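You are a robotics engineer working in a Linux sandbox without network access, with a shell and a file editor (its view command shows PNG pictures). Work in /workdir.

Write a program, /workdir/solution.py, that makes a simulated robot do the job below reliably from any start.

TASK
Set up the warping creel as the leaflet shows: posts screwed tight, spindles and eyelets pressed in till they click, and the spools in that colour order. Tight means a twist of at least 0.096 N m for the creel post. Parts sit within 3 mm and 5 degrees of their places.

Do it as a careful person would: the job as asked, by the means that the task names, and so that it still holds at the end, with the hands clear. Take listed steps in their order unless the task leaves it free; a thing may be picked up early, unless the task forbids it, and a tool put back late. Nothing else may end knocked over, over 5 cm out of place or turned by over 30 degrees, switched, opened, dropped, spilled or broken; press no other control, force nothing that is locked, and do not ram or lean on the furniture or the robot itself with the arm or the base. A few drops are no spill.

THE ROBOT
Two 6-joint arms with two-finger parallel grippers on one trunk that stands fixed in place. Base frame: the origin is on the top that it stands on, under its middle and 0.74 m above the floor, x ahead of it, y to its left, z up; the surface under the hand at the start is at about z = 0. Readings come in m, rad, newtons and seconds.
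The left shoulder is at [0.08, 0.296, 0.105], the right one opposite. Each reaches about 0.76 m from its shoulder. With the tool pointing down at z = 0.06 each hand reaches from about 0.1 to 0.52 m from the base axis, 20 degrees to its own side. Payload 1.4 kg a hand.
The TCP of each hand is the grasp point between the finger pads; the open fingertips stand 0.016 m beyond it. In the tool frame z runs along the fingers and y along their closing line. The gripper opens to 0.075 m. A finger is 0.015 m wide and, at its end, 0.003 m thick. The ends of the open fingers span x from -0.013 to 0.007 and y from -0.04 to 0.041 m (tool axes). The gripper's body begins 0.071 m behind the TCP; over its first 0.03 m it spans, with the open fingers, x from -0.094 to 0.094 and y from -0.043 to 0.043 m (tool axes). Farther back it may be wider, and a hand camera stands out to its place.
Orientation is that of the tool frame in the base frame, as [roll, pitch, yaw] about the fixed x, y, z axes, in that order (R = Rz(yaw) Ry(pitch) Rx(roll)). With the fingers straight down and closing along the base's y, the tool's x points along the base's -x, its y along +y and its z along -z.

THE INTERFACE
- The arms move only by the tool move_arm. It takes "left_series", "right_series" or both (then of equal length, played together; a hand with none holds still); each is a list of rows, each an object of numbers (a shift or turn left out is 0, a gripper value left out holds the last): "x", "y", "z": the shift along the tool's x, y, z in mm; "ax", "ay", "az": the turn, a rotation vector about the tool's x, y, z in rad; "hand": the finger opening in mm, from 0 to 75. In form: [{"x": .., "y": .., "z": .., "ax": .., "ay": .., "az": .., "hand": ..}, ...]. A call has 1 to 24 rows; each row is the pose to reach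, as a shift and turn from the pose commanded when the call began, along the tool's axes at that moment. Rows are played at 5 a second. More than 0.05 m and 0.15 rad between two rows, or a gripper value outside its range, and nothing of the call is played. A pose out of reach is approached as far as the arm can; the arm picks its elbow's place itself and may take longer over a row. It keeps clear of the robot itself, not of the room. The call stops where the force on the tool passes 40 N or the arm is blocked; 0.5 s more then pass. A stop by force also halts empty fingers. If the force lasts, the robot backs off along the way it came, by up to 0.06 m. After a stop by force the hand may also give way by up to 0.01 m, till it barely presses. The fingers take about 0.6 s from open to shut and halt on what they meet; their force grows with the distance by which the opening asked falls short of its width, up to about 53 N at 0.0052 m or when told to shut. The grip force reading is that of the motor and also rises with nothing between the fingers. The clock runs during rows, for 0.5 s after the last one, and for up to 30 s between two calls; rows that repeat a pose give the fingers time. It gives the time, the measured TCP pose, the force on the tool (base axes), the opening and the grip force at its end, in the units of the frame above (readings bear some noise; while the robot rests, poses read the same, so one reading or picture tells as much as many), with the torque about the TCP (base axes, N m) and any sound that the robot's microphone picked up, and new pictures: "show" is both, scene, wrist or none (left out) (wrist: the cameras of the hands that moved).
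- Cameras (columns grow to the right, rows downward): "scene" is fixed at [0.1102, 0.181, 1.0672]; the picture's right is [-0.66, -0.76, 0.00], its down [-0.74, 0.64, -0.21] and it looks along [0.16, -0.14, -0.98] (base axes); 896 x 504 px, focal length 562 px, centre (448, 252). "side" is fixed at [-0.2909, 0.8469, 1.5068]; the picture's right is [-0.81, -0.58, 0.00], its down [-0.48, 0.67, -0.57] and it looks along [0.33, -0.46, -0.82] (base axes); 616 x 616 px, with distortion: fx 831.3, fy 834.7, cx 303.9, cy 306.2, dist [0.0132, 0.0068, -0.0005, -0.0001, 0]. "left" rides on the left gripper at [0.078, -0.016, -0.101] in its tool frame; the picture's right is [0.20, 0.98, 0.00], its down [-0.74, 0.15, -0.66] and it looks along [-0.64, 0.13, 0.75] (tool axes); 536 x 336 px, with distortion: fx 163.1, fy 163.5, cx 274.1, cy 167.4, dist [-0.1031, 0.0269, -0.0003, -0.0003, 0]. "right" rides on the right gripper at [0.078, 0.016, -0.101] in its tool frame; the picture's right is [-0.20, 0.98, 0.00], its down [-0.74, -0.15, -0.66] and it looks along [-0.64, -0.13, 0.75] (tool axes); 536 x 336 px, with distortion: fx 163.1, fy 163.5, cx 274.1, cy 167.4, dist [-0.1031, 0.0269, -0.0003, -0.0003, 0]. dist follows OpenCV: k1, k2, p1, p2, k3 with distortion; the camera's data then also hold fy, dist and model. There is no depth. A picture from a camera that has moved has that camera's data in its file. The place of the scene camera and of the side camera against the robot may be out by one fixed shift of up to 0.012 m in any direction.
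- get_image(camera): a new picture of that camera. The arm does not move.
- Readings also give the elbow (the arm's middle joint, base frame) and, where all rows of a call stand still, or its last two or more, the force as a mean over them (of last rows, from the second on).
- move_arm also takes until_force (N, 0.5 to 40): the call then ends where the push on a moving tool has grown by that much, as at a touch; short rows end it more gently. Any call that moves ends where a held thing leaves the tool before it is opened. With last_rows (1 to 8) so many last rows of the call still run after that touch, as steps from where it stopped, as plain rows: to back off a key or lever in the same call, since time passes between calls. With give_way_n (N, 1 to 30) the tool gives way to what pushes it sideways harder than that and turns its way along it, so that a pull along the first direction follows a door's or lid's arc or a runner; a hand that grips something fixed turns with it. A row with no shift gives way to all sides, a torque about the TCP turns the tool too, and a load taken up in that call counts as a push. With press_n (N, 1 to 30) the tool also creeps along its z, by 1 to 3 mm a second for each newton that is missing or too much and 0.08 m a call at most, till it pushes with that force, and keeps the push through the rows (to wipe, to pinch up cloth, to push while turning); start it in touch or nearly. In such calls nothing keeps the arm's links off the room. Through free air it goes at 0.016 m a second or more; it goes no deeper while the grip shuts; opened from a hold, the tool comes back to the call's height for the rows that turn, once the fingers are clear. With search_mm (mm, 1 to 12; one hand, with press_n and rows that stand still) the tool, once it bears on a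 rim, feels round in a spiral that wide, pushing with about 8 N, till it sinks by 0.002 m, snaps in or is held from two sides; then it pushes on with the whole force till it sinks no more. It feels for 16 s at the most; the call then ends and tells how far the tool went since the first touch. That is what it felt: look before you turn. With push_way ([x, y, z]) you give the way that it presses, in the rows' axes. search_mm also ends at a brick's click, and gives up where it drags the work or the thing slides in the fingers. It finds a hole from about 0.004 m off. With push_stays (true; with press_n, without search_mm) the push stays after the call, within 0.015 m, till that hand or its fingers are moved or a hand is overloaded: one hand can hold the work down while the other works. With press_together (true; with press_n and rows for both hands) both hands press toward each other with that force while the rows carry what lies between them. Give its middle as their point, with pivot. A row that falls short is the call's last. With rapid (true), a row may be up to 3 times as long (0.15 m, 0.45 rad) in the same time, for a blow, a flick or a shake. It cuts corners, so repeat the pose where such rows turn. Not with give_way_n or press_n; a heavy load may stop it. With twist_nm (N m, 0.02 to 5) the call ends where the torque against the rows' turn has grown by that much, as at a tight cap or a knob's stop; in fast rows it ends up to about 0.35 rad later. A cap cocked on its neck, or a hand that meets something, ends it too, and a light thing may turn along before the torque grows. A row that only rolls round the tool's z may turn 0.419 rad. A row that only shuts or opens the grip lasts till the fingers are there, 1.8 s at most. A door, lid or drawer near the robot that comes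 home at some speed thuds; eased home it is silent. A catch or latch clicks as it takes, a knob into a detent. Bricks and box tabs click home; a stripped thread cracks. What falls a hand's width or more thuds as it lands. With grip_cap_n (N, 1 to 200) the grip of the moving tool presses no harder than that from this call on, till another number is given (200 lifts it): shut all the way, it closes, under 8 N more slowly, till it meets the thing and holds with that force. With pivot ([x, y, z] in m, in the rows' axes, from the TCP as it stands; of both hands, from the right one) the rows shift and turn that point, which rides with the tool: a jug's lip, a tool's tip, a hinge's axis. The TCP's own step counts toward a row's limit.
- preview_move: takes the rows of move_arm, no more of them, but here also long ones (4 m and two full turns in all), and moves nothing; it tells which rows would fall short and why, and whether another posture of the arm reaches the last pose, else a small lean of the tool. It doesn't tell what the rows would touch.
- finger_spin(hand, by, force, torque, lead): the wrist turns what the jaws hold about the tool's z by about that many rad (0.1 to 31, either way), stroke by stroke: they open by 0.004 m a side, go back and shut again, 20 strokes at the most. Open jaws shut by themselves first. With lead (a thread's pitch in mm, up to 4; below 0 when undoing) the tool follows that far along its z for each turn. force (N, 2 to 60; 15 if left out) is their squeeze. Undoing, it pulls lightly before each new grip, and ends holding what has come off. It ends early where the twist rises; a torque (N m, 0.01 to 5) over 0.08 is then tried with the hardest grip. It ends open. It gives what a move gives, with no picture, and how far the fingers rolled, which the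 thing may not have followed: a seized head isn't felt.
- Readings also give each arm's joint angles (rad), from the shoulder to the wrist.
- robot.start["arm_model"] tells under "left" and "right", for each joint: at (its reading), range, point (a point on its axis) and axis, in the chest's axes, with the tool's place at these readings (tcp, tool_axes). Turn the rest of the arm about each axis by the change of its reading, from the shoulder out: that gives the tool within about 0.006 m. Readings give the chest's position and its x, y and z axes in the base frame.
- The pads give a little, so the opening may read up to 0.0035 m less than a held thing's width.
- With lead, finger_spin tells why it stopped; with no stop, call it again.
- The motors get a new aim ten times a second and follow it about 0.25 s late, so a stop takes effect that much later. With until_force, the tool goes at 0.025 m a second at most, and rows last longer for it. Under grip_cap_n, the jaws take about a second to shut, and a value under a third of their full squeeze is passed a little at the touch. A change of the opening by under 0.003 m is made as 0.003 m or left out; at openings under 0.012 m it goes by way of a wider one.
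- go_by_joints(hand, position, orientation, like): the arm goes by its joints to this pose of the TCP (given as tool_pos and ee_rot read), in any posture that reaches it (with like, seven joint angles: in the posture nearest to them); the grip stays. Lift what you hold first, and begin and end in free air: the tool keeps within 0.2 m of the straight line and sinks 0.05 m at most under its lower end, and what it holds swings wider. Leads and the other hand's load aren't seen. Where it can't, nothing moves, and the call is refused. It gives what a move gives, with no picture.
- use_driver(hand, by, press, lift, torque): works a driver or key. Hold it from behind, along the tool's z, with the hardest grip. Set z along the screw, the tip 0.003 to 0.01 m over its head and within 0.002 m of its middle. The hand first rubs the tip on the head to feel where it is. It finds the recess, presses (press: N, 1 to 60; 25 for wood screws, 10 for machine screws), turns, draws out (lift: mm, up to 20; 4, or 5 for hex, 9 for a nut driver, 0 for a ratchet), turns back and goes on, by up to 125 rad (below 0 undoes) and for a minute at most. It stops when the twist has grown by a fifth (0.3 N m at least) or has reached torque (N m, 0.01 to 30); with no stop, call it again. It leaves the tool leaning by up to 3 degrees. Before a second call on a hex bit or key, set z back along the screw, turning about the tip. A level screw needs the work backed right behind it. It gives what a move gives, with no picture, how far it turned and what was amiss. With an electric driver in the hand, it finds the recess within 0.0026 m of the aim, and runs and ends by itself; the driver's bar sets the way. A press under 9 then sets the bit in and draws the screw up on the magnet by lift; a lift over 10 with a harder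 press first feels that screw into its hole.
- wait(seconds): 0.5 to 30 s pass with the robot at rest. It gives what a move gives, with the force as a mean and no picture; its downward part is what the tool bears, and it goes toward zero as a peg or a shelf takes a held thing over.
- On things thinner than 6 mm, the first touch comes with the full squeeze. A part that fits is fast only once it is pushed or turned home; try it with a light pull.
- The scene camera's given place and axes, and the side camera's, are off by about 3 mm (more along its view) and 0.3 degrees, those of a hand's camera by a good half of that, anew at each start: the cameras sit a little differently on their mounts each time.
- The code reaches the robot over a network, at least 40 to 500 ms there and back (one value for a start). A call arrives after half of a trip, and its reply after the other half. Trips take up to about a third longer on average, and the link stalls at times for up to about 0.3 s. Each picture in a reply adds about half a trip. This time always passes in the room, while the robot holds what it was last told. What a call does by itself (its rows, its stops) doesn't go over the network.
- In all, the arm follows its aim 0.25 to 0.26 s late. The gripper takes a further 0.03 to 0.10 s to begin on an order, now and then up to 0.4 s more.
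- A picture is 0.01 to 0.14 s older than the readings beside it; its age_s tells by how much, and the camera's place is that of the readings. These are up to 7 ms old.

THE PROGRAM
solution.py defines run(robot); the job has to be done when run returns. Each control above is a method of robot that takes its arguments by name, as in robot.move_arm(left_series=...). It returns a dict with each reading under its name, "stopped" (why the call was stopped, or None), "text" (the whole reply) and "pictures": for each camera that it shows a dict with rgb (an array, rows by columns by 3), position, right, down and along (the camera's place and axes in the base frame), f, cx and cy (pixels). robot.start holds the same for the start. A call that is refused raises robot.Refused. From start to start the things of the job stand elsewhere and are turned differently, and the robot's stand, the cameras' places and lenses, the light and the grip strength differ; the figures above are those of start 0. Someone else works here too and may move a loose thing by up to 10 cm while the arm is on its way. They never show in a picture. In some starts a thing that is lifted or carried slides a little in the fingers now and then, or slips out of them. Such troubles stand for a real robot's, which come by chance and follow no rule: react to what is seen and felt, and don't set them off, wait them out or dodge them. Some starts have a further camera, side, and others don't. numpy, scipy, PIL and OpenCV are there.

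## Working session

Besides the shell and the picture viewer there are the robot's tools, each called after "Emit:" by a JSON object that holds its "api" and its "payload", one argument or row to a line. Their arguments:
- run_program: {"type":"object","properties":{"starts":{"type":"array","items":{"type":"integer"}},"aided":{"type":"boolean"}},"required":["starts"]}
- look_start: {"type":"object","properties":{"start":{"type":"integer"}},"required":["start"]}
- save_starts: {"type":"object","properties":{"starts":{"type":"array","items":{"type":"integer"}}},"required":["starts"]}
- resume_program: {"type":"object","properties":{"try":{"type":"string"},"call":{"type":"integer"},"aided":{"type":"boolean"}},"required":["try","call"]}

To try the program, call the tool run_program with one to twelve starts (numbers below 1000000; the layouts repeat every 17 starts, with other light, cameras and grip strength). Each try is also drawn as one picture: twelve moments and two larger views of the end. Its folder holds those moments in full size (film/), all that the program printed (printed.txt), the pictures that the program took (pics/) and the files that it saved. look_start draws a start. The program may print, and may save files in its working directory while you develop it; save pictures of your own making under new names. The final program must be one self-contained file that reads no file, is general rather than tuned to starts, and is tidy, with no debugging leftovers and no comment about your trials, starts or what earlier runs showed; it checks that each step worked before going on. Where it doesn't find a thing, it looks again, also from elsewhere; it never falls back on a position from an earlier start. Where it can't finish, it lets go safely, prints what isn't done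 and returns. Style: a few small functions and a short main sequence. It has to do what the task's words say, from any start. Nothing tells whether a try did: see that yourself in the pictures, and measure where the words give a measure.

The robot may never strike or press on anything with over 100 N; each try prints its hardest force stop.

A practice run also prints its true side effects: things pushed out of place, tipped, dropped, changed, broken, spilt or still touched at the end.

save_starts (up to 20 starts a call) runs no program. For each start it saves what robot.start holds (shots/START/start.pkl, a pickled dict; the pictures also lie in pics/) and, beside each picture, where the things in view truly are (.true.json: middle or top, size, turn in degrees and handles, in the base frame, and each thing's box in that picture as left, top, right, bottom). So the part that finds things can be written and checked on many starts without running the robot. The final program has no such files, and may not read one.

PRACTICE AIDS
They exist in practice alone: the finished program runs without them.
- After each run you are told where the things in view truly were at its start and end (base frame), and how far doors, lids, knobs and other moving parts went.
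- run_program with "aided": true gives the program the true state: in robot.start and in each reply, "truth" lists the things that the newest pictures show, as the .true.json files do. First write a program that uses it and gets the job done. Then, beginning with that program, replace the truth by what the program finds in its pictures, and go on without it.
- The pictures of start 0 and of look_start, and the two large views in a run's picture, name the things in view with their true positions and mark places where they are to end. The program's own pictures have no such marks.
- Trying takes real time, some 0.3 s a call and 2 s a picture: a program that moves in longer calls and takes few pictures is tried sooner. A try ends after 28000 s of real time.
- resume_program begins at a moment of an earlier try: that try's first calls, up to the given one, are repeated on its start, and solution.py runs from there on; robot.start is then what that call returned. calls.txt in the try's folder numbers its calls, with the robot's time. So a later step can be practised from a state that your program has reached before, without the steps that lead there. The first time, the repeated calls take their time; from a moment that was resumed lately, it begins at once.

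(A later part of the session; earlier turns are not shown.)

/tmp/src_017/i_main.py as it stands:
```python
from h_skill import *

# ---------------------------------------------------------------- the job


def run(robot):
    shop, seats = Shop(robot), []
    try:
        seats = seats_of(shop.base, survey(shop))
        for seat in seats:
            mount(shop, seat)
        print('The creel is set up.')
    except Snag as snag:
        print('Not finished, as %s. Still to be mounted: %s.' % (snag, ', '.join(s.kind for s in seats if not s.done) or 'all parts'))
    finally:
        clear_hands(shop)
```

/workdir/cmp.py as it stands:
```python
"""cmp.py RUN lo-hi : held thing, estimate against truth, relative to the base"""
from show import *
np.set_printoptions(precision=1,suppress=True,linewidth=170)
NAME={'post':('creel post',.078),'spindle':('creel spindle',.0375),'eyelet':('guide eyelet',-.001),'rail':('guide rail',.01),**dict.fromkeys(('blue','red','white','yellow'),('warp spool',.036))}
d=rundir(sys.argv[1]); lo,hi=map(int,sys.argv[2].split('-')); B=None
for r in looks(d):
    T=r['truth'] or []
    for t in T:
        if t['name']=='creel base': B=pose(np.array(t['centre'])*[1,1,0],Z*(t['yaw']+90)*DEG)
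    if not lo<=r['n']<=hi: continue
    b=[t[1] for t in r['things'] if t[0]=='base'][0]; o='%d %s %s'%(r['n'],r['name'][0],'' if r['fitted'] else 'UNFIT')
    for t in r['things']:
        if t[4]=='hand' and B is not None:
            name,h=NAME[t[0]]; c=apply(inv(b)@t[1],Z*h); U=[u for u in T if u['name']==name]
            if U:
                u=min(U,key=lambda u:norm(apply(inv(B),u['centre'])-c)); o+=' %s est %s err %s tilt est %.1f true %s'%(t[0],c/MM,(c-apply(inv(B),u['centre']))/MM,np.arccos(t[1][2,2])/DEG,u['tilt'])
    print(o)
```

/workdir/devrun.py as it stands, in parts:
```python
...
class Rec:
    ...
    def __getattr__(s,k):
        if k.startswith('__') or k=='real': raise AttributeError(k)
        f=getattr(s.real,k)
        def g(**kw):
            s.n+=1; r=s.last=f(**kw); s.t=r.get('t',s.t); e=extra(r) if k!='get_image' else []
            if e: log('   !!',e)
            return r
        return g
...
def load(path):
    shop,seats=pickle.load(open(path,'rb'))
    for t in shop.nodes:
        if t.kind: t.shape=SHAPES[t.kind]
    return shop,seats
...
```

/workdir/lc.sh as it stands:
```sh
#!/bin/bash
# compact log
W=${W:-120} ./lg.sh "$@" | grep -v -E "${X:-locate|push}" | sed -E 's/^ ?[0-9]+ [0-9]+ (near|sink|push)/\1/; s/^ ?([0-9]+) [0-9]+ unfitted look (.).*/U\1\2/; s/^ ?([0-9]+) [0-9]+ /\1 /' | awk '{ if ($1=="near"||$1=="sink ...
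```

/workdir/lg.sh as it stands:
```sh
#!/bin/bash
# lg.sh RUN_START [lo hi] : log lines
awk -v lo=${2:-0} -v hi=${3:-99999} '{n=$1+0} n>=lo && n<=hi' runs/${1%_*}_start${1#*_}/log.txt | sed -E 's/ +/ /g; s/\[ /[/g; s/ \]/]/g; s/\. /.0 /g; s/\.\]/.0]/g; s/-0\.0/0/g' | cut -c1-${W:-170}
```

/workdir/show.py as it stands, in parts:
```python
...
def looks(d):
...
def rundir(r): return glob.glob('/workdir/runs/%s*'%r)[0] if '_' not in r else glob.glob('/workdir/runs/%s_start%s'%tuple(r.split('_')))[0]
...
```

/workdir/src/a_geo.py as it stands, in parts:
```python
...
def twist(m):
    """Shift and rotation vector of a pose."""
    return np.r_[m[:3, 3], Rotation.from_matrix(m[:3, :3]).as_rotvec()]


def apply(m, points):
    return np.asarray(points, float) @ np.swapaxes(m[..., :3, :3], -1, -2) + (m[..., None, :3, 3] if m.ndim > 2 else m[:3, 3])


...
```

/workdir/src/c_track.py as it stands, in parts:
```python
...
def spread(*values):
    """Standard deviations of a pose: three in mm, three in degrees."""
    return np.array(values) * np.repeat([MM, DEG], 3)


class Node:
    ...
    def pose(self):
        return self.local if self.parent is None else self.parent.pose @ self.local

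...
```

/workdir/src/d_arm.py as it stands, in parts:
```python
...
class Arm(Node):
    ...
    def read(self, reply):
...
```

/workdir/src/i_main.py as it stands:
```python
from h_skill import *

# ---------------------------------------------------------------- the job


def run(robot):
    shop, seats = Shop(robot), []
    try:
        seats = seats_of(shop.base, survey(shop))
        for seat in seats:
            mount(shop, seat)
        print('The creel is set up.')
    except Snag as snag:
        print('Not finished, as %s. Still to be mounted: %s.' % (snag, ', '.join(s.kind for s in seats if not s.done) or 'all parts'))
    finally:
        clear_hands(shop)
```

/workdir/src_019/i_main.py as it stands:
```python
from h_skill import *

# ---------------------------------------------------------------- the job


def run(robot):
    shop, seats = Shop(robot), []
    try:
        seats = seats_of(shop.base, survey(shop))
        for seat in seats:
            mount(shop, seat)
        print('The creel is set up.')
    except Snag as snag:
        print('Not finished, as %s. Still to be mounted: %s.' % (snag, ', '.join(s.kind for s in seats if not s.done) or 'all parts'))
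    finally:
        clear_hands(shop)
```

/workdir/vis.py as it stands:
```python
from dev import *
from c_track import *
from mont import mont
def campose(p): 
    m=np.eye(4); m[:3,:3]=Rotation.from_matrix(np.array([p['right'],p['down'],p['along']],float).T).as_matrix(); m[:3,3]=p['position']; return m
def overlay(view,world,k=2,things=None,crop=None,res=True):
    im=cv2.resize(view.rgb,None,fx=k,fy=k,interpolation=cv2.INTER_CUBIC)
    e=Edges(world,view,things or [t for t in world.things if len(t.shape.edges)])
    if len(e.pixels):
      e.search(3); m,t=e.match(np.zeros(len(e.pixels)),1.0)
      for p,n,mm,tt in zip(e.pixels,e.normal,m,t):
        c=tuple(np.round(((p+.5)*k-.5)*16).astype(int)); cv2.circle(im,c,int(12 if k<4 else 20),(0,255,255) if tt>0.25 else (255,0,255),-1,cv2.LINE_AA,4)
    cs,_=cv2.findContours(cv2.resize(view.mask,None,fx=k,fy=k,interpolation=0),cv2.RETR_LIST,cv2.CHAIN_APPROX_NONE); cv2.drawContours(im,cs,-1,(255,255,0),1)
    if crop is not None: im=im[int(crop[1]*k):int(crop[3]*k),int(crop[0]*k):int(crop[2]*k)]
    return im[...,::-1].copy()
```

```bash
cd /workdir; export OMP_NUM_THREADS=1; sed -i "s/        f=getattr(s.real,k)/        f=getattr(s.real,k)\n        if k=='Refused': return f/" devrun.py; C=200 ./lc.sh 022_56 645 860 | sed -E 's/ in hand \[[^ ]+ [^ ]+ [^ ]+ [^ ]+ ([^ ]+) [^]]*\]/ L\1/; s/(sink [0-9]+ \[[^]]*\]) \[[^]]*\]/\1/g'; python cmp.py 022_56 680-860 | awk 'NR%4==0'
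```

```text
657 eyelet [274.9 114.4 8.8] right merit 4.6 [-8.7 0.0 -18.4 0.0 65.0 0.0] rest
664 reached [0.7 0.6 0.7] [0.9 4.2 3.0]
665 gripped 10.9 [0.7 -1.3 0.2 0.2 0.1 0]
678 eyelet [365.4 24.3 18.7] left merit 13.8 [-9.0 0.0 3.5 0.0 90.0 0.0] 
682 reached [-0.4 -0.5 1.3] [-0.3 1.8 1.8]
683 gripped 17.8 [-0.6 -1.0 -1.7 0 0.1 0.2]
691 hover 0 0 [-1.7 -0.2 36.7] L-89.8 | near [1.0 -0.9 17.8] | near [0.9 -0.3 19.1]
695 hover 0 1 [0.8 0.9 19.3] L-90.0 | sink 5 [-1.5 0.2 12.6]
699 hover 0 2 [1.3 0.8 25.4] L-90.6 | near [0.6 -0.9 17.4] | sink 5 [-1.5 1.2 12.4]
704 hover 0 3 [0.3 1.9 25.0] L-91.8 | near [-0.8 1.7 18.3] | near [-0.7 0.8 18.9] | sink 5 [-1.4 0.1 12.8]
710 hover 0 4 [0.0 1.3 24.7] L-91.8 | near [-0.3 0.2 18.8] | sink 5 [-1.7 0.8 13.7]
715 hover 0 5 [0.0 1.5 24.5] L-92.1 | near [0.3 -0.4 19.5] | sink 5 [-0.6 -0.1 12.2]
721 hover 0 6 [2.2 0.9 26.1] L-93.1 | near [0 0.7 18.9] | sink 5 [-0.8 0.5 14.5]
726 hover 0 7 [0.3 2.6 24.8] L-93.7 | near [-1.0 0.2 18.7] | near [-0.3 -0.3 18.4] | sink 5 [-1.0 -1.1 14.8]
732 hover 0 8 [-0.8 -0.4 24.8] L-93.7 | near [1.3 1.3 18.9] | sink 5 [0.9 0.3 13.1]
737 hover 0 9 [2.4 2.2 23.8] L-94.7 | near [-1.4 1.1 18.6] | sink 5 [-3.4 0.9 14.3]
742 hover 0 10 [-2.4 1.7 25.7] L-95.0 | near [1.0 -1.7 19.5] | sink 5 [0.9 -1.6 14.3]
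747 hover 0 11 [1.3 -1.4 24.5] L-95.0 | near [1.3 2.3 18.8] | sink 5 [0.1 3.0 15.2]
753 hover 0 12 [2.6 4.6 26.1] L-95.0 | near [-1.7 -0.6 19.6] | sink 5 [-3.1 -1.4 15.9]
756 SNAG the eyelet does not go in
772 eyelet [333.4 -14.7 16.9] left merit 13.7 [-9.0 0.0 3.5 0.0 90.0 0.0] 
778 reached [-0.3 -0.4 0.8] [1.2 -1.1 0.5]
779 gripped 17.9 [-0.2 1.0 -1.0 0.1 0 0]
787 hover 0 0 [-1.6 0.1 35.0] L-90.0 | near [0.4 -0.8 17.8]
790 hover 0 1 [0.1 -0.8 19.8] L-90.5 | sink 5 [-0.5 -0.2 12.6]
794 hover 0 2 [0.7 1.7 25.0] L-90.8 | near [0.6 0.2 17.8] | sink 5 [-0.5 -0.7 13.1]
799 hover 0 3 [0.3 1.3 25.0] L-90.9 | near [0.6 -1.2 18.5] | near [0.1 -0.8 18.7] | sink 5 [-1.2 1.3 13.0]
805 hover 0 4 [0.3 2.7 26.0] L-91.1 | near [0.5 2.1 18.5] | near [-0.2 0.9 18.7] | sink 5 [-1.1 0.2 13.5]
811 hover 0 5 [-0.4 0.8 26.8] L-91.3 | near [0.4 1.6 19.8] | near [1.2 0.4 19.1] | sink 5 [-0.2 -0.1 12.6]
819 hover 0 6 [1.0 1.0 25.0] L-91.2 | near [0.3 1.0 19.8] | sink 5 [-0.8 0.5 13.3]
824 hover 0 7 [-0.3 1.8 26.5] L-91.3 | near [-0.5 -0.8 18.4] | sink 5 [-1.6 -1.5 14.1]
829 hover 0 8 [-0.1 -0.7 25.8] L-91.5 | near [1.9 0.8 19.3] | sink 5 [0.9 0.3 14.1]
834 hover 0 9 [3.1 1.9 25.3] L-91.9 | near [-1.5 0.1 19.2] | sink 5 [-3.0 1.9 14.1]
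839 hover 0 10 [-2.1 1.9 26.3] L-91.4 | near [1.3 -1.3 18.7] | sink 5 [0.1 -3.3 14.7]
844 hover 0 11 [1.5 -0.5 26.6] L-91.6 | near [1.4 2.1 19.6] | sink 5 [0.2 2.2 14.6]
850 hover 0 12 [0.5 3.0 25.6] L-91.3 | near [-2.3 -0.1 19.0] | sink 5 [-3.1 -1.1 14.5]
853 SNAG the eyelet does not go in

691 r  eyelet est [ -1.4  98.8 239.3] err [ 0.6  0.8 -0.7] tilt est 0.5 true 8
699 r  eyelet est [  1.5 100.1 228. ] err [ 2.5  1.1 -0. ] tilt est 0.8 true 8
710 r  eyelet est [  0.4 100.5 227.3] err [2.4 0.5 0.3] tilt est 0.1 true 6
721 r  eyelet est [  2.3 100.3 228.7] err [3.3 0.3 0.7] tilt est 0.9 true 6
732 r  eyelet est [ -0.4  99.1 227.4] err [3.6 0.1 1.4] tilt est 0.2 true 4
742 r  eyelet est [ -2.2 101.3 228.4] err [2.8 0.3 1.4] tilt est 0.4 true 3
753 r  eyelet est [  3.1 104.2 228.8] err [4.1 0.2 2.8] tilt est 0.5 true 2
772 r 
787 r  eyelet est [ -1.4  99.7 237.6] err [ 1.6  0.7 -0.4] tilt est 0.9 true 2
794 r  eyelet est [  1.1 101.4 227.6] err [ 2.1  0.4 -0.4] tilt est 0.1 true 1
805 r  eyelet est [  0.7 102.5 228.6] err [ 2.7  0.5 -0.4] tilt est 0.1 true 1
819 r  eyelet est [  1.4 100.8 227.7] err [ 2.4  0.8 -0.3] tilt est 0.3 true 1
829 r  eyelet est [  0.3  99.1 228.4] err [2.3 1.1 0.4] tilt est 0.1 true 1
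839 r  eyelet est [ -1.6 101.7 228.9] err [ 3.4  0.7 -0.1] tilt est 0.8 true 1
850 r  eyelet est [  0.9 102.8 228.2] err [1.9 0.8 0.2] tilt est 0.4 true 1
```

```bash
cd /workdir; export OMP_NUM_THREADS=1; python show.py 022_56 789 790 804 805 818 819 828 829 -z held -w 32 -k 6 -c 4
```

```text
789 left True rai:53/112 pos:18/34 eye:3/11
790 right True bas:11/19 spi:39/63 lab:3/4 rai:65/107 pos:5/8 blu:8/21 red:11/34 whi:10/32 spi:2/8 spi:4/13 spi:6/20 eye:1/4
804 left True rai:44/109 pos:17/31 eye:5/17
805 right True bas:13/19 spi:39/63 lab:4/4 rai:67/105 pos:4/8 blu:8/21 red:10/32 whi:9/32 spi:4/9 spi:5/13 spi:6/21 eye:1/4
818 left True rai:50/116 pos:17/31 eye:5/17
819 right True spi:21/30 rai:23/69 pos:17/25 blu:9/22 whi:12/30 spi:4/10 spi:5/17 spi:1/17 eye:2/4
828 left True rai:50/117 pos:18/31 eye:5/16
829 right True spi:22/31 rai:25/70 pos:18/25 blu:9/21 whi:13/30 spi:3/10 spi:5/17 spi:2/16 eye:1/4
```

View /workdir/v/m.png

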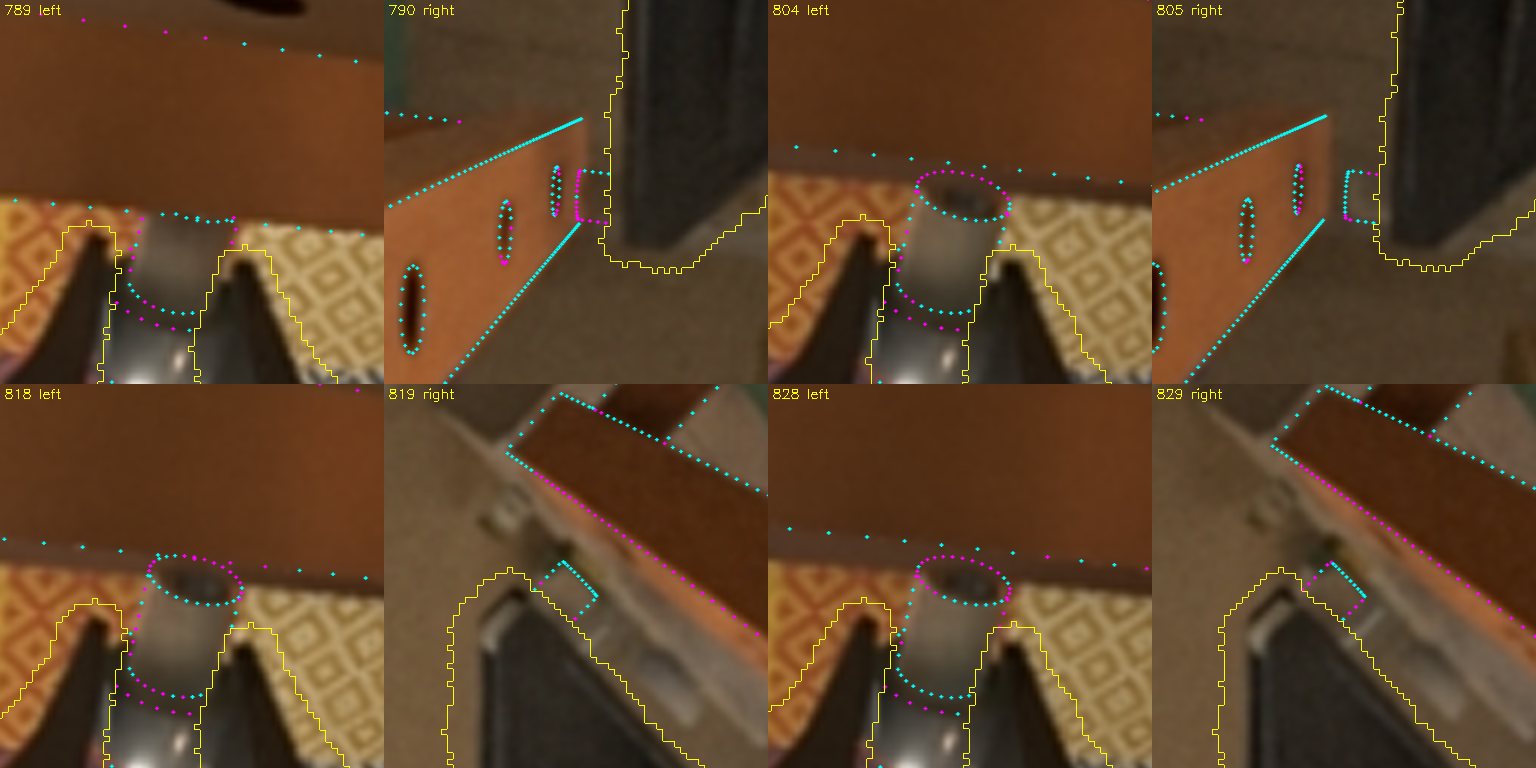

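```bash
cd /workdir; export OMP_NUM_THREADS=1; cat > t4.py <<'E'
from show import *
import re
np.set_printoptions(precision=1,suppress=True,linewidth=170)
for run in sys.argv[1:]:
    d=rundir(run); B=None; first=True; R=None; acc=[]
    txt=open(d+'/log.txt').read().split('\n')
    for r in looks(d):
        T=r['truth'] or []
        for t in T:
            if t['name']=='creel base': B=pose(np.array(t['centre'])*[1,1,0],Z*(t['yaw']+90)*DEG)
        b=[t[1] for t in r['things'] if t[0]=='base']
        H=[t for t in r['things'] if t[4]=='hand' and t[0]=='eyelet']
        if H and H[0][1][2,3]>.2 and H[0][1][2,2]>.9:
            t=H[0]; b=b[0]; c=apply(inv(b)@t[1],Z*-.001); U=[u for u in T if u['name']=='guide eyelet']
            if not U: continue
            u=min(U,key=lambda u:norm(apply(inv(B),u['centre'])-c)); e=b[:3,:3]@(c-apply(inv(B),u['centre']))
            hand=min((h[0] for h in r['hands']),key=lambda h:norm(h[:3,3]-t[1][:3,3]))
            if norm(e)<.02: acc.append((r['n'],e/MM,hand[:3,:3].T@e/MM,twist(inv(hand)@t[1])/spread(*[1]*6),u['tilt'],hand[:3,2]))
        elif acc:
            n0,n1=acc[0][0],acc[-1][0]; L=[l for l in txt if l[:4].strip().isdigit() and n0<=int(l[:4])<=n1+4]
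            h=sum(' hover ' in l for l in L); ok=any(' down ' in l for l in L)
            k=acc[1:5] or acc
            print(run,n0,'OK ' if ok else 'BAD','%2d'%(h-1),'world',np.mean([a[1] for a in k],0),'tool',np.mean([a[2] for a in k],0),'z',acc[0][5],'in hand',k[0][3][[0,2,4]],'tilt',acc[0][4],acc[-1][4]); acc=[]
E
python t4.py 019_40 021_45 022_52 022_53 022_56 022_57 022_58 022_59
```

```text
019_40 662 BAD  0 world [-0.2  0.7  2. ] tool [-2.1  0.5  0.1] z [ 0.5  0.9 -0.2] in hand [  5.2   8.5 -99.5] tilt 4 4
019_40 722 BAD  0 world [0.  0.3 1.2] tool [-1.2  0.1  0.2] z [ 0.5  0.9 -0.1] in hand [  3.1   8.6 -94.7] tilt 2 2
019_40 767 OK   1 world [-1.8 -0.6  1.7] tool [-1.7  0.1 -1.9] z [0.9 0.4 0. ] in hand [  4.4   8.2 -90. ] tilt 7 7
019_40 938 BAD  7 world [-0.6  0.1  1.4] tool [-1.3  0.4 -0.6] z [ 0.7  0.7 -0.2] in hand [   1.9    6.7 -100.4] tilt 5 7
021_45 784 BAD 12 world [ 1.  -0.8  0.4] tool [-0.4 -0.6  1.1] z [ 1.  -0.2 -0. ] in hand [  2.6   8.9 -92.6] tilt 3 3
021_45 872 BAD 12 world [2.  0.6 0.5] tool [-1.1 -0.2  1.8] z [ 0.9  0.3 -0.3] in hand [   2.7   10.  -107.7] tilt 3 1
021_45 960 BAD 12 world [3.9 0.1 1.2] tool [-1.2  0.1  3.9] z [1. 0. 0.] in hand [  2.5  11.5 -89.5] tilt 6 10
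021_45 1077 BAD  3 world [ 0.8 -0.6  1.9] tool [-1.6 -1.  -1. ] z [ 0.5  0.7 -0.5] in hand [   3.    13.5 -122.6] tilt 20 22
022_52 725 BAD 12 world [ 1.6 -0.   1. ] tool [-1.1 -1.5  0.3] z [ 0.3  0.9 -0.2] in hand [   5.1   12.8 -101.1] tilt 2 2
022_52 854 BAD 12 world [-1.6 -0.1  0.6] tool [-0.6  0.4 -1.6] z [0.9 0.3 0. ] in hand [  0.4   6.5 -90. ] tilt 9 9
022_52 976 OK   3 world [0.7 0.1 1.3] tool [-1.3 -0.5  0.4] z [ 0.7  0.8 -0.1] in hand [  2.4   7.6 -95. ] tilt 5 3
022_52 1046 BAD 12 world [2.3 1.2 1.8] tool [-2.3  0.8  2.1] z [ 1.   0.2 -0.2] in hand [   3.3    9.7 -100.8] tilt 4 8
022_53 777 BAD 12 world [-0.1 -2.1 -0.7] tool [-1.5  1.5 -0.5] z [ 0.5  0.5 -0.7] in hand [ -8.   14.4 135.1] tilt 5 5
022_53 889 OK   1 world [ 1.3 -0.5  0.4] tool [-0.7 -0.9  0.9] z [ 0.9  0.3 -0.3] in hand [   4.3    9.7 -107.4] tilt 3 2
022_53 954 BAD 12 world [ 1.3 -0.3  0.3] tool [-0.6 -0.7  1. ] z [ 0.9  0.3 -0.3] in hand [   1.9   11.7 -108.2] tilt 2 2
022_53 1051 OK   5 world [ 1.2 -2.4  0.5] tool [-0.7 -2.6  0.6] z [ 0.9  0.2 -0.3] in hand [   4.3   12.2 -106.6] tilt 3 3
022_56 690 BAD 12 world [ 1.2  0.5 -0.4] tool [0.4 0.5 1.2] z [1. 0. 0.] in hand [  2.7   7.6 -89.8] tilt 8 2
022_56 786 BAD 12 world [ 1.6  0.2 -0.5] tool [ 0.5 -0.1  1.6] z [1.  0.2 0. ] in hand [  4.7   7.6 -90. ] tilt 2 1
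022_56 880 BAD 12 world [2.1 1.2 0.9] tool [-1.1 -1.2  1.9] z [ 0.5  0.9 -0.1] in hand [  3.6   8.9 -96.2] tilt 0 4
022_56 991 OK   8 world [2.4 3.3 0.2] tool [-2.6 -1.2  2.9] z [ 0.3  0.7 -0.6] in hand [   3.8   15.7 -128.7] tilt 5 0
022_56 1073 BAD 12 world [1.4 0.3 0.8] tool [-1.  -0.9  1. ] z [ 0.6  0.8 -0.2] in hand [   2.7   10.5 -101.7] tilt 5 8
022_56 1171 OK   1 world [2.  0.  0.8] tool [-0.7 -0.7  1.9] z [ 0.9  0.3 -0. ] in hand [  1.7   6.5 -89.3] tilt 1 3
022_56 1216 OK   6 world [1.5 2.2 0.7] tool [-2.3  0.7  1.5] z [ 0.6  0.5 -0.6] in hand [   2.6   16.3 -130.7] tilt 4 1
022_56 1287 OK   3 world [ 0.1  0.3 -1.8] tool [1.8 0.2 0.2] z [ 0.9  0.3 -0. ] in hand [  3.4   9.2 -90.2] tilt 18 18
022_57 744 OK   3 world [ 1.   0.6 -1.7] tool [1.6 0.9 0.9] z [ 0.9 -0.3 -0.1] in hand [  3.7   6.6 -96.2] tilt 11 8
022_57 835 OK   1 world [1.  0.7 0.3] tool [-0.4 -0.3  1.1] z [ 0.6  0.8 -0.1] in hand [  5.2  10.  -96.8] tilt 3 3
022_57 881 OK   1 world [0.4 0.  0.6] tool [-0.6  0.  -0.4] z [ 0.3  0.  -0.9] in hand [   0.3   18.4 -160.9] tilt 1 2
022_57 949 OK   2 world [-0.5  0.9  0.1] tool [-0.1  0.5  0.9] z [-0.  1.  0.] in hand [  3.5   9.1 -89.6] tilt 10 9
022_58 778 BAD  0 world [ 1.8 -3.7 -0.5] tool [ 0.5 -4.1  0.3] z [ 0.9  0.4 -0.1] in hand [  2.8   8.9 -96. ] tilt 5 5
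022_59 681 OK   1 world [0.4 0.1 0.2] tool [-0.4  0.1  0.3] z [ 0.9 -0.  -0.4] in hand [   2.4   13.1 -113.3] tilt 6 4
022_59 730 OK   6 world [0.2 0.7 0.5] tool [-0.8 -0.   0.3] z [ 0.2  0.8 -0.5] in hand [   3.8   11.6 -117.8] tilt 13 9
022_59 800 OK   1 world [ 0.9 -0.3  1.5] tool [-1.5 -0.3  0.8] z [ 1. -0. -0.] in hand [  0.8   8.7 -92.1] tilt 1 2
022_59 840 OK   1 world [ 0.7 -1.   0.5] tool [ 0.2 -0.7 -1.1] z [ 0.   0.8 -0.6] in hand [   4.5   13.2 -129.2] tilt 3 2
```

```bash
cd /workdir; export OMP_NUM_THREADS=1; C=260 X=locate ./lc.sh 022_56 1272 1400 | sed -E 's/ in hand \[[^ ]+ [^ ]+ [^ ]+ [^ ]+ ([^ ]+) [^]]*\]/ L\1/; s/(sink [0-9]+ \[[^]]*\]) \[[^]]*\]/\1/g'; python show.py 022_56 1275-1284 1305-1320 -c 4 -k 0.8
```

```text
1275 eyelet [443.2 423.1 8.9] left merit 13.7 [-9.0 0.0 3.5 0.0 90.0 0.0] 
1279 reached [0.6 0.9 1.5] [1.2 -0.6 2.4]
1280 gripped 17.9 [-1.0 0.4 -1.6 -0.1 -0.1 0.2]
1288 hover 0 0 [2.3 1.9 36.6] L-90.2 | near [0.2 -0.2 18.5]
1291 hover 0 1 [-0.4 0.2 18.2] L-89.8 | sink 5 [0.5 0.2 10.5] | sink 10 [0.6 -0.3 10.3]
1296 hover 0 2 [-0.8 1.7 28.4] L-90.3 | near [0.9 -1.3 19.3] | near [0.0 -0.7 18.5] | sink 5 [0.2 -0.3 10.4] | sink 10 [0.8 -0.8 10.2]
1303 hover 0 3 [-0.7 1.5 25.7] L-90.4 | near [0.0 0.4 18.6] | sink 5 [0.0 0.1 10.0] | sink 10 [0.7 -0.1 9.4]
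1308 seen [0.5 -0.1 10.0]
1309 down [0.8 -1.2 10.2] [-0.1 -0.2 2.6]
1313 seated [0 0.1 4.9 0.0 0.0 0] -0.9493345939108355
1321 press left lean 21 [0.0 6.2 5.9 8.4 -0.2 0.1] | push 8 [-2.4 0.8 1.3] [0.2 0.3 0.7 0.4 0.1 0.1] | push 14 [2.4 -0.7 7.3] [0.2 1.5 0.9 -0.4 -0.1 0.1] | push 19 [2.0 -1.0 9.3] [0.1 2.3 1.1 -0.5 -0.2 0.1] | push 24 [2.8 -1.1 13.5] [0.2 2.3 1.3 -0.6 -0.1 0.3]
1331 SNAG the eyelet did not click
1336 press left lean 26 [0.0 6.0 5.7 6.4 12.3 -3.6] | push 8 [-0.3 1.2 3.3] [0.1 0.2 0.3 0.1 0.7 -0.1] | push 14 [-0.7 2.4 8.3] [0.1 0.5 0.5 -0.1 0.8 -0.2] | push 19 [3.5 -0.9 10.6] [0.0 2.4 1.0 -0.4 3.6 -0.8] | push 24 [2.8 -1.4 13.7] [0.2 2.4 1.2 -0.4 3.9 -0
1346 SNAG the eyelet did not click
1351 press left lean 31 [0.0 6.0 6.3 11.5 -11.3 3.4] | push 8 [-0.7 -0.9 1.2] [0.3 1.1 1.2 2.2 -2.3 0.9] | push 14 [1.1 -0.8 7.0] [0.2 1.1 1.3 2.3 -2.8 0.9] | push 19 [-1.4 0.6 9.7] [0.1 1.2 1.4 2.6 -2.9 0.9] | push 24 [-1.3 -0.4 15.0] [0.2 1.5 1.2 3.0 -3.0 1.
1361 SNAG the eyelet did not click
1366 press left lean 24 [0.0 6.0 5.7 5.6 -13.6 3.9] | push 8 [-0.1 0.1 0.8] [0.1 1.1 0.9 1.3 -3.2 1.1] | push 14 [-1.4 -0.9 5.5] [0.2 1.3 1.2 1.4 -3.8 1.2] | push 19 [-1.8 0.0 9.5] [0.2 1.5 1.2 1.5 -4.0 1.2]
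1370 !! ['heard: thud'] | push 24 [0.4 0.7 14.9] [0.2 1.6 1.3 1.7 -4.1 1.2] | push 28 [-1.7 -1.2 19.1] [0.3 1.7 1.2 1.9 -4.2 1.5] | push 32 [0.6 -0.9 21.0] [0.2 2.0 1.7 1.9 -4.3 1.4] | push 35 [0.3 -2.2 24.2] [0.2 2.5 1.5 2.2 -4.4 1.7]
1376 SNAG the eyelet did not click
1378 SNAG the eyelet is not within reach
1378 lost eyelet -8
1390 SNAG the eyelet cannot be grasped
1390 Traceback (most recent call last):
1390 CHECKPOINT x cpu 336
1392 end cpu 336

1275 left True bas:19/59 spi:19/34 rai:10/21 pos:21/30 pos:7/14 blu:12/48 red:9/27 yel:1/5 whi:19/39 spi:4/23 spi:4/16 spi:4/13 eye:7/18
1278 left True bas:32/45 spi:38/59 spo:17/29 pos:5/12 blu:12/26 red:11/23 yel:13/21 whi:10/25 eye:10/22
1282 left True bas:34/46 spi:42/59 spo:18/30 pos:4/10 blu:11/23 red:9/18 yel:11/17 whi:9/19 eye:5/16
1307 left True rai:50/97 pos:12/29 pos:12/29 blu:1/6 red:2/24 whi:10/25 spi:4/13 spi:2/7 spi:3/15 spi:4/13 eye:1/3 eye:2/4 eye:2/6
1308 right True spi:18/25 rai:10/20 pos:3/6 eye:1/3 eye:2/5 eye:2/4 eye:1/4
1311 left True rai:51/95 pos:11/28 pos:14/30 blu:1/7 red:2/24 whi:5/17 spi:4/12 spi:3/11 spi:4/14 spi:3/15 eye:1/3 eye:2/4 eye:2/8
1313 right True spi:18/25 rai:10/21 pos:4/6 eye:2/5 eye:2/5 eye:3/7 eye:2/21
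1318 left True bas:18/27 spi:11/22 spo:36/48 rai:85/121 pos:13/18 pos:9/17 blu:9/35 red:6/27 yel:7/26 whi:10/31 spi:4/11 spi:4/11 spi:3/12 spi:4/11 eye:7/16 eye:10/21 eye:6/15 eye:3/15
1320 left True bas:20/28 spi:14/23 spo:36/49 lab:10/12 rai:83/120 pos:14/19 pos:9/18 blu:10/35 red:6/28 yel:7/26 whi:11/31 spi:3/11 spi:3/11 spi:4/13 spi:4/12 eye:8/17 eye:10/19 eye:6/15 eye:3/13
```

```bash
cd /workdir; export OMP_NUM_THREADS=1; python show.py 022_56 1278 1282 1287 1288 1290 1307 1308 1311 -z 443,423,9 -w 40 -k 5 -c 4 >/dev/null; cp v/m.png v/a.png; python show.py 022_56 1282 1287 1288 1290 1307 1308 -z held -w 36 -k 5 -c 4 >/dev/null; cp v/m.png v/b.png;  python show.py 022_56 1311 1313 1318 1320 -z 347,200,215 -w 36 -k 5 -c 4 >/dev/null; python - <<'E'
import cv2,numpy as np
a,b,c=[cv2.imread('/workdir/v/%s.png'%n) for n in 'abm']
b[360:720,720:1080]=cv2.resize(a[:400,:400],(360,360))
cv2.imwrite('/workdir/v/m.png',np.vstack([b,c]))
E
python cmp.py 022_56 1275-1310; python - <<'E'
from show import *
for r in looks(rundir('022_56')):
    if r['n'] in(1275,1278,1311,1313,1318,1320,1335): print(r['n'],[(t['centre'],t['tilt']) for t in r['truth'] if t['name']=='guide eyelet'])
E
```

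```text
1275 l 
1278 l 
1282 l  eyelet est [101.8 125.7  29.7] err [-1.2  1.7  1.7] tilt est 89.8 true 72
1287 l  eyelet est [  2.6 -96.2 239.5] err [ 0.6  0.8 -1.5] tilt est 0.6 true 18
1288 r  eyelet est [  2.5 -96.3 239.5] err [ 0.5  0.7 -1.5] tilt est 0.5 true 18
1290 l  eyelet est [  0.1 -98.  221.3] err [ 0.1  0.  -1.7] tilt est 0.3 true 18
1291 r  eyelet est [ -0.1 -98.1 221.1] err [-0.1 -0.1 -1.9] tilt est 0.6 true 18
1295 l  eyelet est [ -1.  -96.7 231.1] err [ 0.   0.3 -1.9] tilt est 0.1 true 18
1296 r  eyelet est [ -0.7 -96.6 231.2] err [ 0.3  0.4 -1.8] tilt est 0.6 true 18
1302 l  eyelet est [ -0.2 -96.6 228.9] err [-0.2  0.4 -2.1] tilt est 0.4 true 18
1303 r  eyelet est [ -0.6 -96.7 228.6] err [-0.6  0.3 -2.4] tilt est 0.4 true 18
1307 l  eyelet est [  0.5 -98.  212.8] err [-0.5  0.  -2.2] tilt est 2.1 true 18
1308 r  eyelet est [  0.4 -98.  212.8] err [-0.6 -0.  -2.2] tilt est 2.1 true 18
1275 [([0.337, 0.399, 0.202], 0), ([0.441, 0.424, 0.009], 74), ([0.338, 0.267, 0.202], 0), ([0.338, 0.333, 0.202], 0)]
1278 [([0.337, 0.399, 0.202], 0), ([0.441, 0.424, 0.009], 74), ([0.338, 0.267, 0.202], 0), ([0.338, 0.333, 0.202], 0)]
1311 [([0.337, 0.399, 0.202], 0), ([0.334, 0.201, 0.209], 48), ([0.338, 0.267, 0.202], 0), ([0.338, 0.333, 0.202], 0)]
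1313 [([0.337, 0.399, 0.202], 0), ([0.334, 0.201, 0.209], 48), ([0.338, 0.267, 0.202], 0), ([0.338, 0.333, 0.202], 0)]
1318 [([0.337, 0.399, 0.202], 0), ([0.334, 0.201, 0.209], 48), ([0.338, 0.267, 0.202], 0), ([0.338, 0.333, 0.202], 0)]
1320 [([0.337, 0.399, 0.202], 0), ([0.334, 0.201, 0.209], 48), ([0.338, 0.267, 0.202], 0), ([0.338, 0.333, 0.202], 0)]
1335 [([0.337, 0.399, 0.202], 0), ([0.333, 0.202, 0.209], 48), ([0.338, 0.267, 0.202], 0), ([0.338, 0.333, 0.202], 0)]
```

View /workdir/v/m.png

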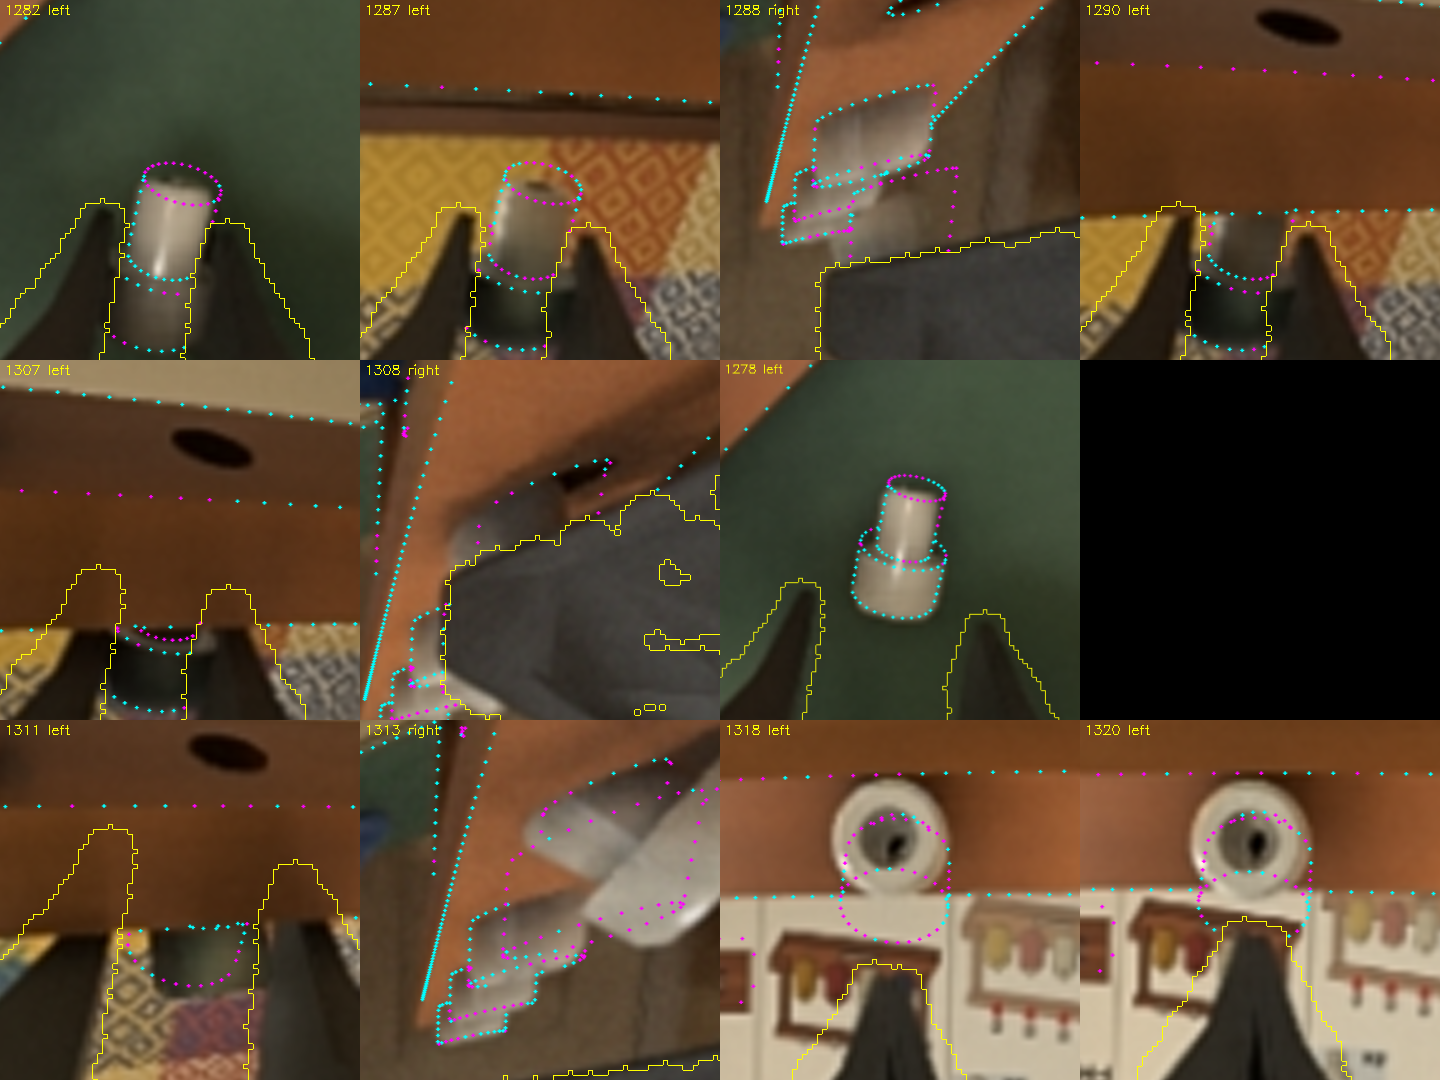

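```bash
cd /workdir; export OMP_NUM_THREADS=1; X='push|hover|near|sink|unfitted' C=150 ./lc.sh 022_52 673 1135; X='push|hover|near|sink|unfitted' C=150 ./lc.sh 022_57 683 745
```

```text
673 seated [0.4 0.0 0.9 0 -0.3 0.0] 2
673 CHECKPOINT 10 cpu 195
679 locate eyelet [658.7 -163.1 9.7] [0.2 1.0 0] 5 0.44
685 locate eyelet [662.3 -253.8 13.7] [-0.9 0.0 -0.4] 18 0.39
685 locate eyelet [661.9 -217.2 13.6] [-0.9 0 -0.4] 17 0.33
685 locate eyelet [661.6 -281.8 13.7] [-0.9 0.1 -0.4] 7 0.41
690 locate eyelet [666.6 -148.7 9.5] [-1.0 -0.3 0.0] 6 0.33
696 locate eyelet [659.5 -155.9 9.5] [0.1 1.0 0.1] 11 0.30
698 locate eyelet [84.2 332.3 37.0] [0.0 0.0 1.0] 3 0.62
706 locate eyelet [222.3 -40.3 17.3] [-0.4 -0.9 0.2] 8 0.36
710 locate eyelet [188.8 -81.1 26.0] [0.0 0.0 1.0] 25 0.57
710 locate eyelet [222.1 -37.2 20.5] [-0.2 -0.9 -0.3] 27 0.38
710 locate eyelet [226.0 -74.3 17.5] [0.8 0.6 0.0] 21 0.36
710 locate eyelet [178.2 -4.8 20.0] [0.0 0.0 -1.0] 22 0.35
714 locate eyelet [225.0 -73.6 17.5] [0.9 0.4 0.0] 24 0.57
714 eyelet [223.9 -73.3 17.1] right merit 9.2 [-11.4 0.0 7.5 0.0 100.0 0.0] 
718 reached [0.1 -0.1 0.3] [1.2 -0.9 1.9]
719 gripped 17.8 [0.0 -0.6 0.1 0 -0.1 0.1]
798 SNAG the eyelet does not go in
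813 locate eyelet [182.5 -6.3 17.5] [-1.0 0.1 0.1] 14 0.44
813 SNAG the eyelet cannot be grasped
817 locate eyelet [188.4 -81.9 38.0] [0.0 0.0 -1.0] 26 0.59
817 SNAG the eyelet cannot be grasped
822 locate eyelet [220.5 -37.7 17.5] [-0.3 -0.9 0.0] 18 0.47
822 eyelet [221.0 -36.6 17.1] left merit 0.7 [-10.3 0.0 -12.9 0.0 80.0 0.0] rest
829 reached [0.3 -0.4 1.0] [0.3 -0.4 1.8]
830 gripped 10.7 [-1.3 -0.7 0.8 0.1 -0.3 -0.3]
844 locate eyelet [274.1 -74.6 19.3] [0.9 -0.4 -0.2] 20 0.49
844 eyelet [273.5 -74.2 18.8] right merit 13.7 [-9.0 0.0 3.5 0.0 90.0 0.0] 
848 reached [-1.0 0.2 -0.8] [-0.3 1.0 2.4]
849 gripped 17.8 [-1.2 0.5 -1.4 0.0 -0.1 0.2]
927 SNAG the eyelet does not go in
946 locate eyelet [174.3 137.9 12.5] [-0.8 0.6 -0.3] 24 0.51
946 eyelet [175.5 136.8 12.2] left merit 10.5 [10.7 0.0 10.4 0 -95.0 0] rest
950 reached [0.0 0.9 0.1] [0.1 -0.3 3.8]
951 gripped 17.8 [-0.2 0.2 0.0 0.1 0.1 0.3]
963 locate eyelet [142.6 119.7 9.5] [0.9 0.5 0.1] 22 0.52
963 eyelet [141.3 119.4 9.4] right merit 13.9 [-9.2 0.0 4.3 0.0 95.0 0.0] 
970 reached [-1.7 -0.4 -1.9] [-0.5 -3.5 1.2]
971 gripped 17.8 [-0.7 -0.4 -2.0 0.1 0.2 -0.1]
993 seen [0.1 -0.8 7.4]
994 down [-0.8 -0.5 6.5] [0.8 0.2 1.2]
998 seated [0.0 -0.1 4.4 0.0 0 0.0] 1.209869120592201
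1006 press left lean 29 [0.0 4.3 5.8 5.2 17.9 -4.9]
1009 !! ['heard: snap']
1012 CHECKPOINT 11 cpu 297
1016 locate eyelet [77.1 125.6 9.4] [1.0 -0.1 0.2] 22 0.48
1016 eyelet [76.3 126.9 9.5] left merit 14.1 [-11.0 0.0 9.4 0.0 120.0 0.0] 
1019 SNAG things have moved
1019 lost eyelet -4.861677042370905
1025 locate eyelet [181.7 -4.1 18.7] [-0.9 0.2 0.4] 18 0.47
1025 locate eyelet [189.5 -80.1 38.0] [0.0 0 -1.0] 13 0.37
1025 SNAG the eyelet cannot be grasped
1029 locate eyelet [189.4 -81.8 38.0] [0.0 0.0 -1.0] 22 0.56
1029 SNAG the eyelet cannot be grasped
1035 locate eyelet [76.9 126.7 9.5] [1.0 -0.2 0.1] 26 0.58
1035 eyelet [75.4 127.2 9.2] left merit 13.9 [-9.4 0.0 5.1 0.0 100.0 0.0] 
1038 reached [1.2 -0.8 -0.6] [-0.5 0.3 1.7]
1039 gripped 17.8 [1.7 0.7 -0.7 0.0 0.1 0.5]
1116 SNAG the eyelet does not go in
1130 locate eyelet [188.6 -82.0 38.0] [0.0 0 -1.0] 24 0.56
1130 SNAG the eyelet cannot be grasped
1134 locate eyelet [182.3 -4.7 17.3] [-0.9 0.3 0.2] 20 0.51
1134 SNAG the eyelet cannot be grasped
1134 Traceback (most recent call last):
1134 CHECKPOINT x cpu 359
1135 end cpu 359


683 seated [-0.3 0.3 0.4 0.4 0.1 0] 2
683 CHECKPOINT 10 cpu 203
687 locate eyelet [65.5 334.4 49.0] [0 0 -1.0] 3 0.57
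695 locate eyelet [45.0 0.9 9.3] [-0.1 1.0 0.2] 15 0.30
702 locate eyelet [207.4 143.1 21.5] [0.8 -0.6 0.0] 8 0.40
706 locate eyelet [207.1 143.1 21.5] [0.9 -0.4 0] 28 0.47
706 locate eyelet [330.3 -45.6 21.1] [-0.7 0.4 0.6] 23 0.28
710 locate eyelet [206.9 141.8 18.4] [0.8 -0.5 0.0] 19 0.46
710 locate eyelet [50.4 4.8 12.0] [0.1 0.9 0.5] 11 0.39
710 eyelet [206.2 142.6 20.5] left merit 5.5 [-9.8 0.0 -16.7 0.0 75.0 0.0] rest
714 reached [0.2 -0.4 0.1] [-1.2 -0.5 2.0]
715 gripped 10.8 [-0.2 0.8 -0.8 -0.1 -0.1 0.7]
728 locate eyelet [181.5 201.4 12.0] [0.0 0 -1.0] 25 0.48
728 locate eyelet [582.1 -304.8 9.5] [-0.7 0.7 0.1] 7 0.44
728 SNAG the eyelet cannot be grasped
732 locate eyelet [183.0 206.6 9.5] [-0.3 -1.0 0.1] 22 0.53
732 locate eyelet [338.3 88.4 19.4] [-0.9 0.1 0.4] 6 0.41
732 eyelet [182.0 207.5 10.2] left merit 14.1 [-7.2 0.0 4.1 0.0 95.0 0.0] 
736 reached [0.9 -0.6 -0.4] [-0.8 -0.5 2.8]
737 gripped 17.8 [0.1 -0.8 -0.7 0 -0.2 0.1]
```

```bash
cd /workdir; export OMP_NUM_THREADS=1; cat d12.py; cat > t5.py <<'E'
import glob,json,collections
for f in sorted(glob.glob('shots/*/pics/*scene*.true.json'),key=lambda f:int(f.split('/')[1])):
    T=json.load(open(f)); T=T if isinstance(T,list) else T.get('things',T)
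    print(f.split('/')[1],[(round(t['centre'][2]*1000),t.get('tilt')) for t in T if t['name']=='guide eyelet'],[(round(t['centre'][2]*1000),t.get('tilt')) for t in T if t['name']=='creel spindle'])
E
python t5.py
```

```text
"""offline: detect with recorded views, then plan the whole job"""
import sys,pickle,time; sys.path[:0]=['/workdir','/workdir/src']
from h_skill import *
import g_look,dev
np.set_printoptions(precision=2,suppress=True,linewidth=170)
def shop_of(n):
    import os
    f='data/shop%d.pkl'%n
    class R: start=dev.load(n)
    if os.path.exists(f):
        s=pickle.load(open(f,'rb'))
        for t in s.nodes:
            if t.kind: t.shape=SHAPES[t.kind]
        for a in s.arms: a.clicks=0; a.shunned=[]
        return s
    w,T,V=pickle.load(open('data/w%d.pkl'%n,'rb')); s=Shop(R)
    for k in FIXTURES: s[k].place(T[k].local,np.zeros(6))
    for a,b in zip(s.arms,[x for x in w.nodes if isinstance(x,Arm)]): a.error=b.error; a.q=PARKED*np.r_[np.sign(SHOULDER[a.side][1]),np.ones(5)]; a.shift(0); a.robot=None
    s.bare=np.any([bare_table(v) for v in V],0); find_front(s,V); lg=g_look.log; g_look.log=lambda*a:0
    for k in('leaflet','rail','post',*COLOURS,'spindle','eyelet'): locate(s,k,V)
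    g_look.log=lg
    sheet=s['leaflet'].pose; s['wall'].place(frame(sheet[:3,3],sheet[:3,0],Z),np.zeros(6)); s['unseen'].known=False
    g_look.view_of=lambda*a,**k:[]
    try: read_leaflet(s,V[:8])
    except Snag: pass
    s.robot=None; pickle.dump(s,open(f,'wb')); return s
def desc(g): 
    p=apply(g.hold,[PAD,0,.008])*1000
    return ('' if not g.grip or g.grip in GRIPS.values() else 'END ' if g.grip.endwise else 'SHANK ')+'%s m%.1f x%.0f h%.0f l%.0f o%.0f'%(g.arm.side[0],g.merit,p[0],p[2],np.degrees(np.arctan2(-g.hold[0,2],-g.hold[2,2])),g.opening*1000)
if __name__=='__main__':
  KINDS=sys.argv.pop(1).split(',')
  for n in map(int,sys.argv[1:]):
    s=shop_of(n); B=s.base.pose; out=[]; print('layout',n,B[:2,3],[k for k in PARTS if s.missing(k)]); t0=time.time()
    for seat in seats_of(s.base,('blue','white','red','yellow')):
        kind=seat.kind; L=s.loose([kind]); o=kind[:2]+':'
        if not L: t=s.missing(kind)[0]; o+=' -'
        elif kind in KINDS:
          t=min(L,key=covered)
          for hop in range(3):
            g,rest=plan(t,seat)
            if g is None: o+=' NONE'; break
            o+=' '+desc(g)
            if rest is None:
                if kind=='rail': o+=' roll %.0f'%(rate_at_seat(g.arm,t,seat,g.hold[None])[1][0][2,1]/DEG)
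                break
            o+=' >'; t.place(rest,np.zeros(6))
        else: t=L[0]
        t.place(seat.at(),np.zeros(6),seat.on.part); seat.part=t
        if kind=='post': a,h=turning_hold(t); o+=' %s %d %s'%(a.side[0],len(stroke(a,t,h)),desc(Grasp(0,a,0,h,0,0)))
        if kind in('spindle','eyelet'):
            P=sorted((p for a in s.arms for p in push_poses(a,apply(t.pose,Z*t.shape.bounds[1,2]))),key=lambda p:p[0])
            o+=' P %s l%.0f c%.0f'%(P[0][1].side[0],np.arccos(-P[0][2][2,2])/DEG,(P[0][0]-.1*P[0][2][2,2])/DEG) if P else ' NOPUSH'
        if kind in KINDS: out.append(o)
    print('   '+' | '.join(out),'%.0fs'%(time.time()-t0),flush=True)
0 [(10, 90), (18, 91), (22, 90), (9, 74)] [(11, 96), (19, 95), (11, 95), (11, 96)]
1 [(18, 90), (25, 0), (18, 90), (20, 76)] [(19, 95), (11, 96), (16, 86), (11, 95)]
2 [(10, 90), (18, 90), (25, 0), (18, 90)] [(11, 95), (18, 84), (16, 86), (11, 95)]
4 [(17, 90), (17, 90), (18, 90), (18, 90)] [(17, 86), (20, 93), (20, 97), (67, 0)]
5 [(10, 90), (10, 90), (18, 90), (18, 90)] [(17, 85), (19, 95), (17, 86), (11, 95)]
6 [(22, 90), (18, 90), (25, 0), (18, 90)] [(11, 95), (19, 95), (17, 86), (16, 86)]
7 [(18, 90), (18, 90), (18, 92), (17, 74)] [(19, 95), (11, 95), (21, 98), (16, 87)]
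8 [(18, 93), (18, 90), (17, 90), (17, 90)] [(17, 86), (16, 87), (11, 95), (67, 0)]
9 [(18, 90), (18, 90), (18, 90), (25, 0)] [(16, 88), (18, 103), (11, 95), (11, 95)]
10 [(19, 56), (17, 90), (18, 90), (20, 84)] [(11, 95), (16, 102), (15, 101), (17, 86)]
11 [(17, 90), (9, 90), (18, 90), (10, 90)] [(17, 85), (21, 98), (16, 87), (16, 87)]
12 [(17, 74), (22, 95), (25, 0), (18, 90)] [(11, 95), (15, 101), (17, 86), (16, 87)]
13 [(9, 90), (17, 74), (9, 90), (17, 90)] [(19, 95), (11, 95), (11, 95), (67, 0)]
14 [(18, 90), (10, 90), (18, 90), (18, 90)] [(11, 95), (16, 87), (11, 95), (20, 93)]
15 [(18, 64), (25, 0), (17, 90), (17, 90)] [(19, 95), (16, 87), (11, 95), (18, 104)]
16 [(17, 90), (18, 90), (17, 74), (10, 90)] [(11, 95), (11, 95), (17, 93), (17, 103)]
```

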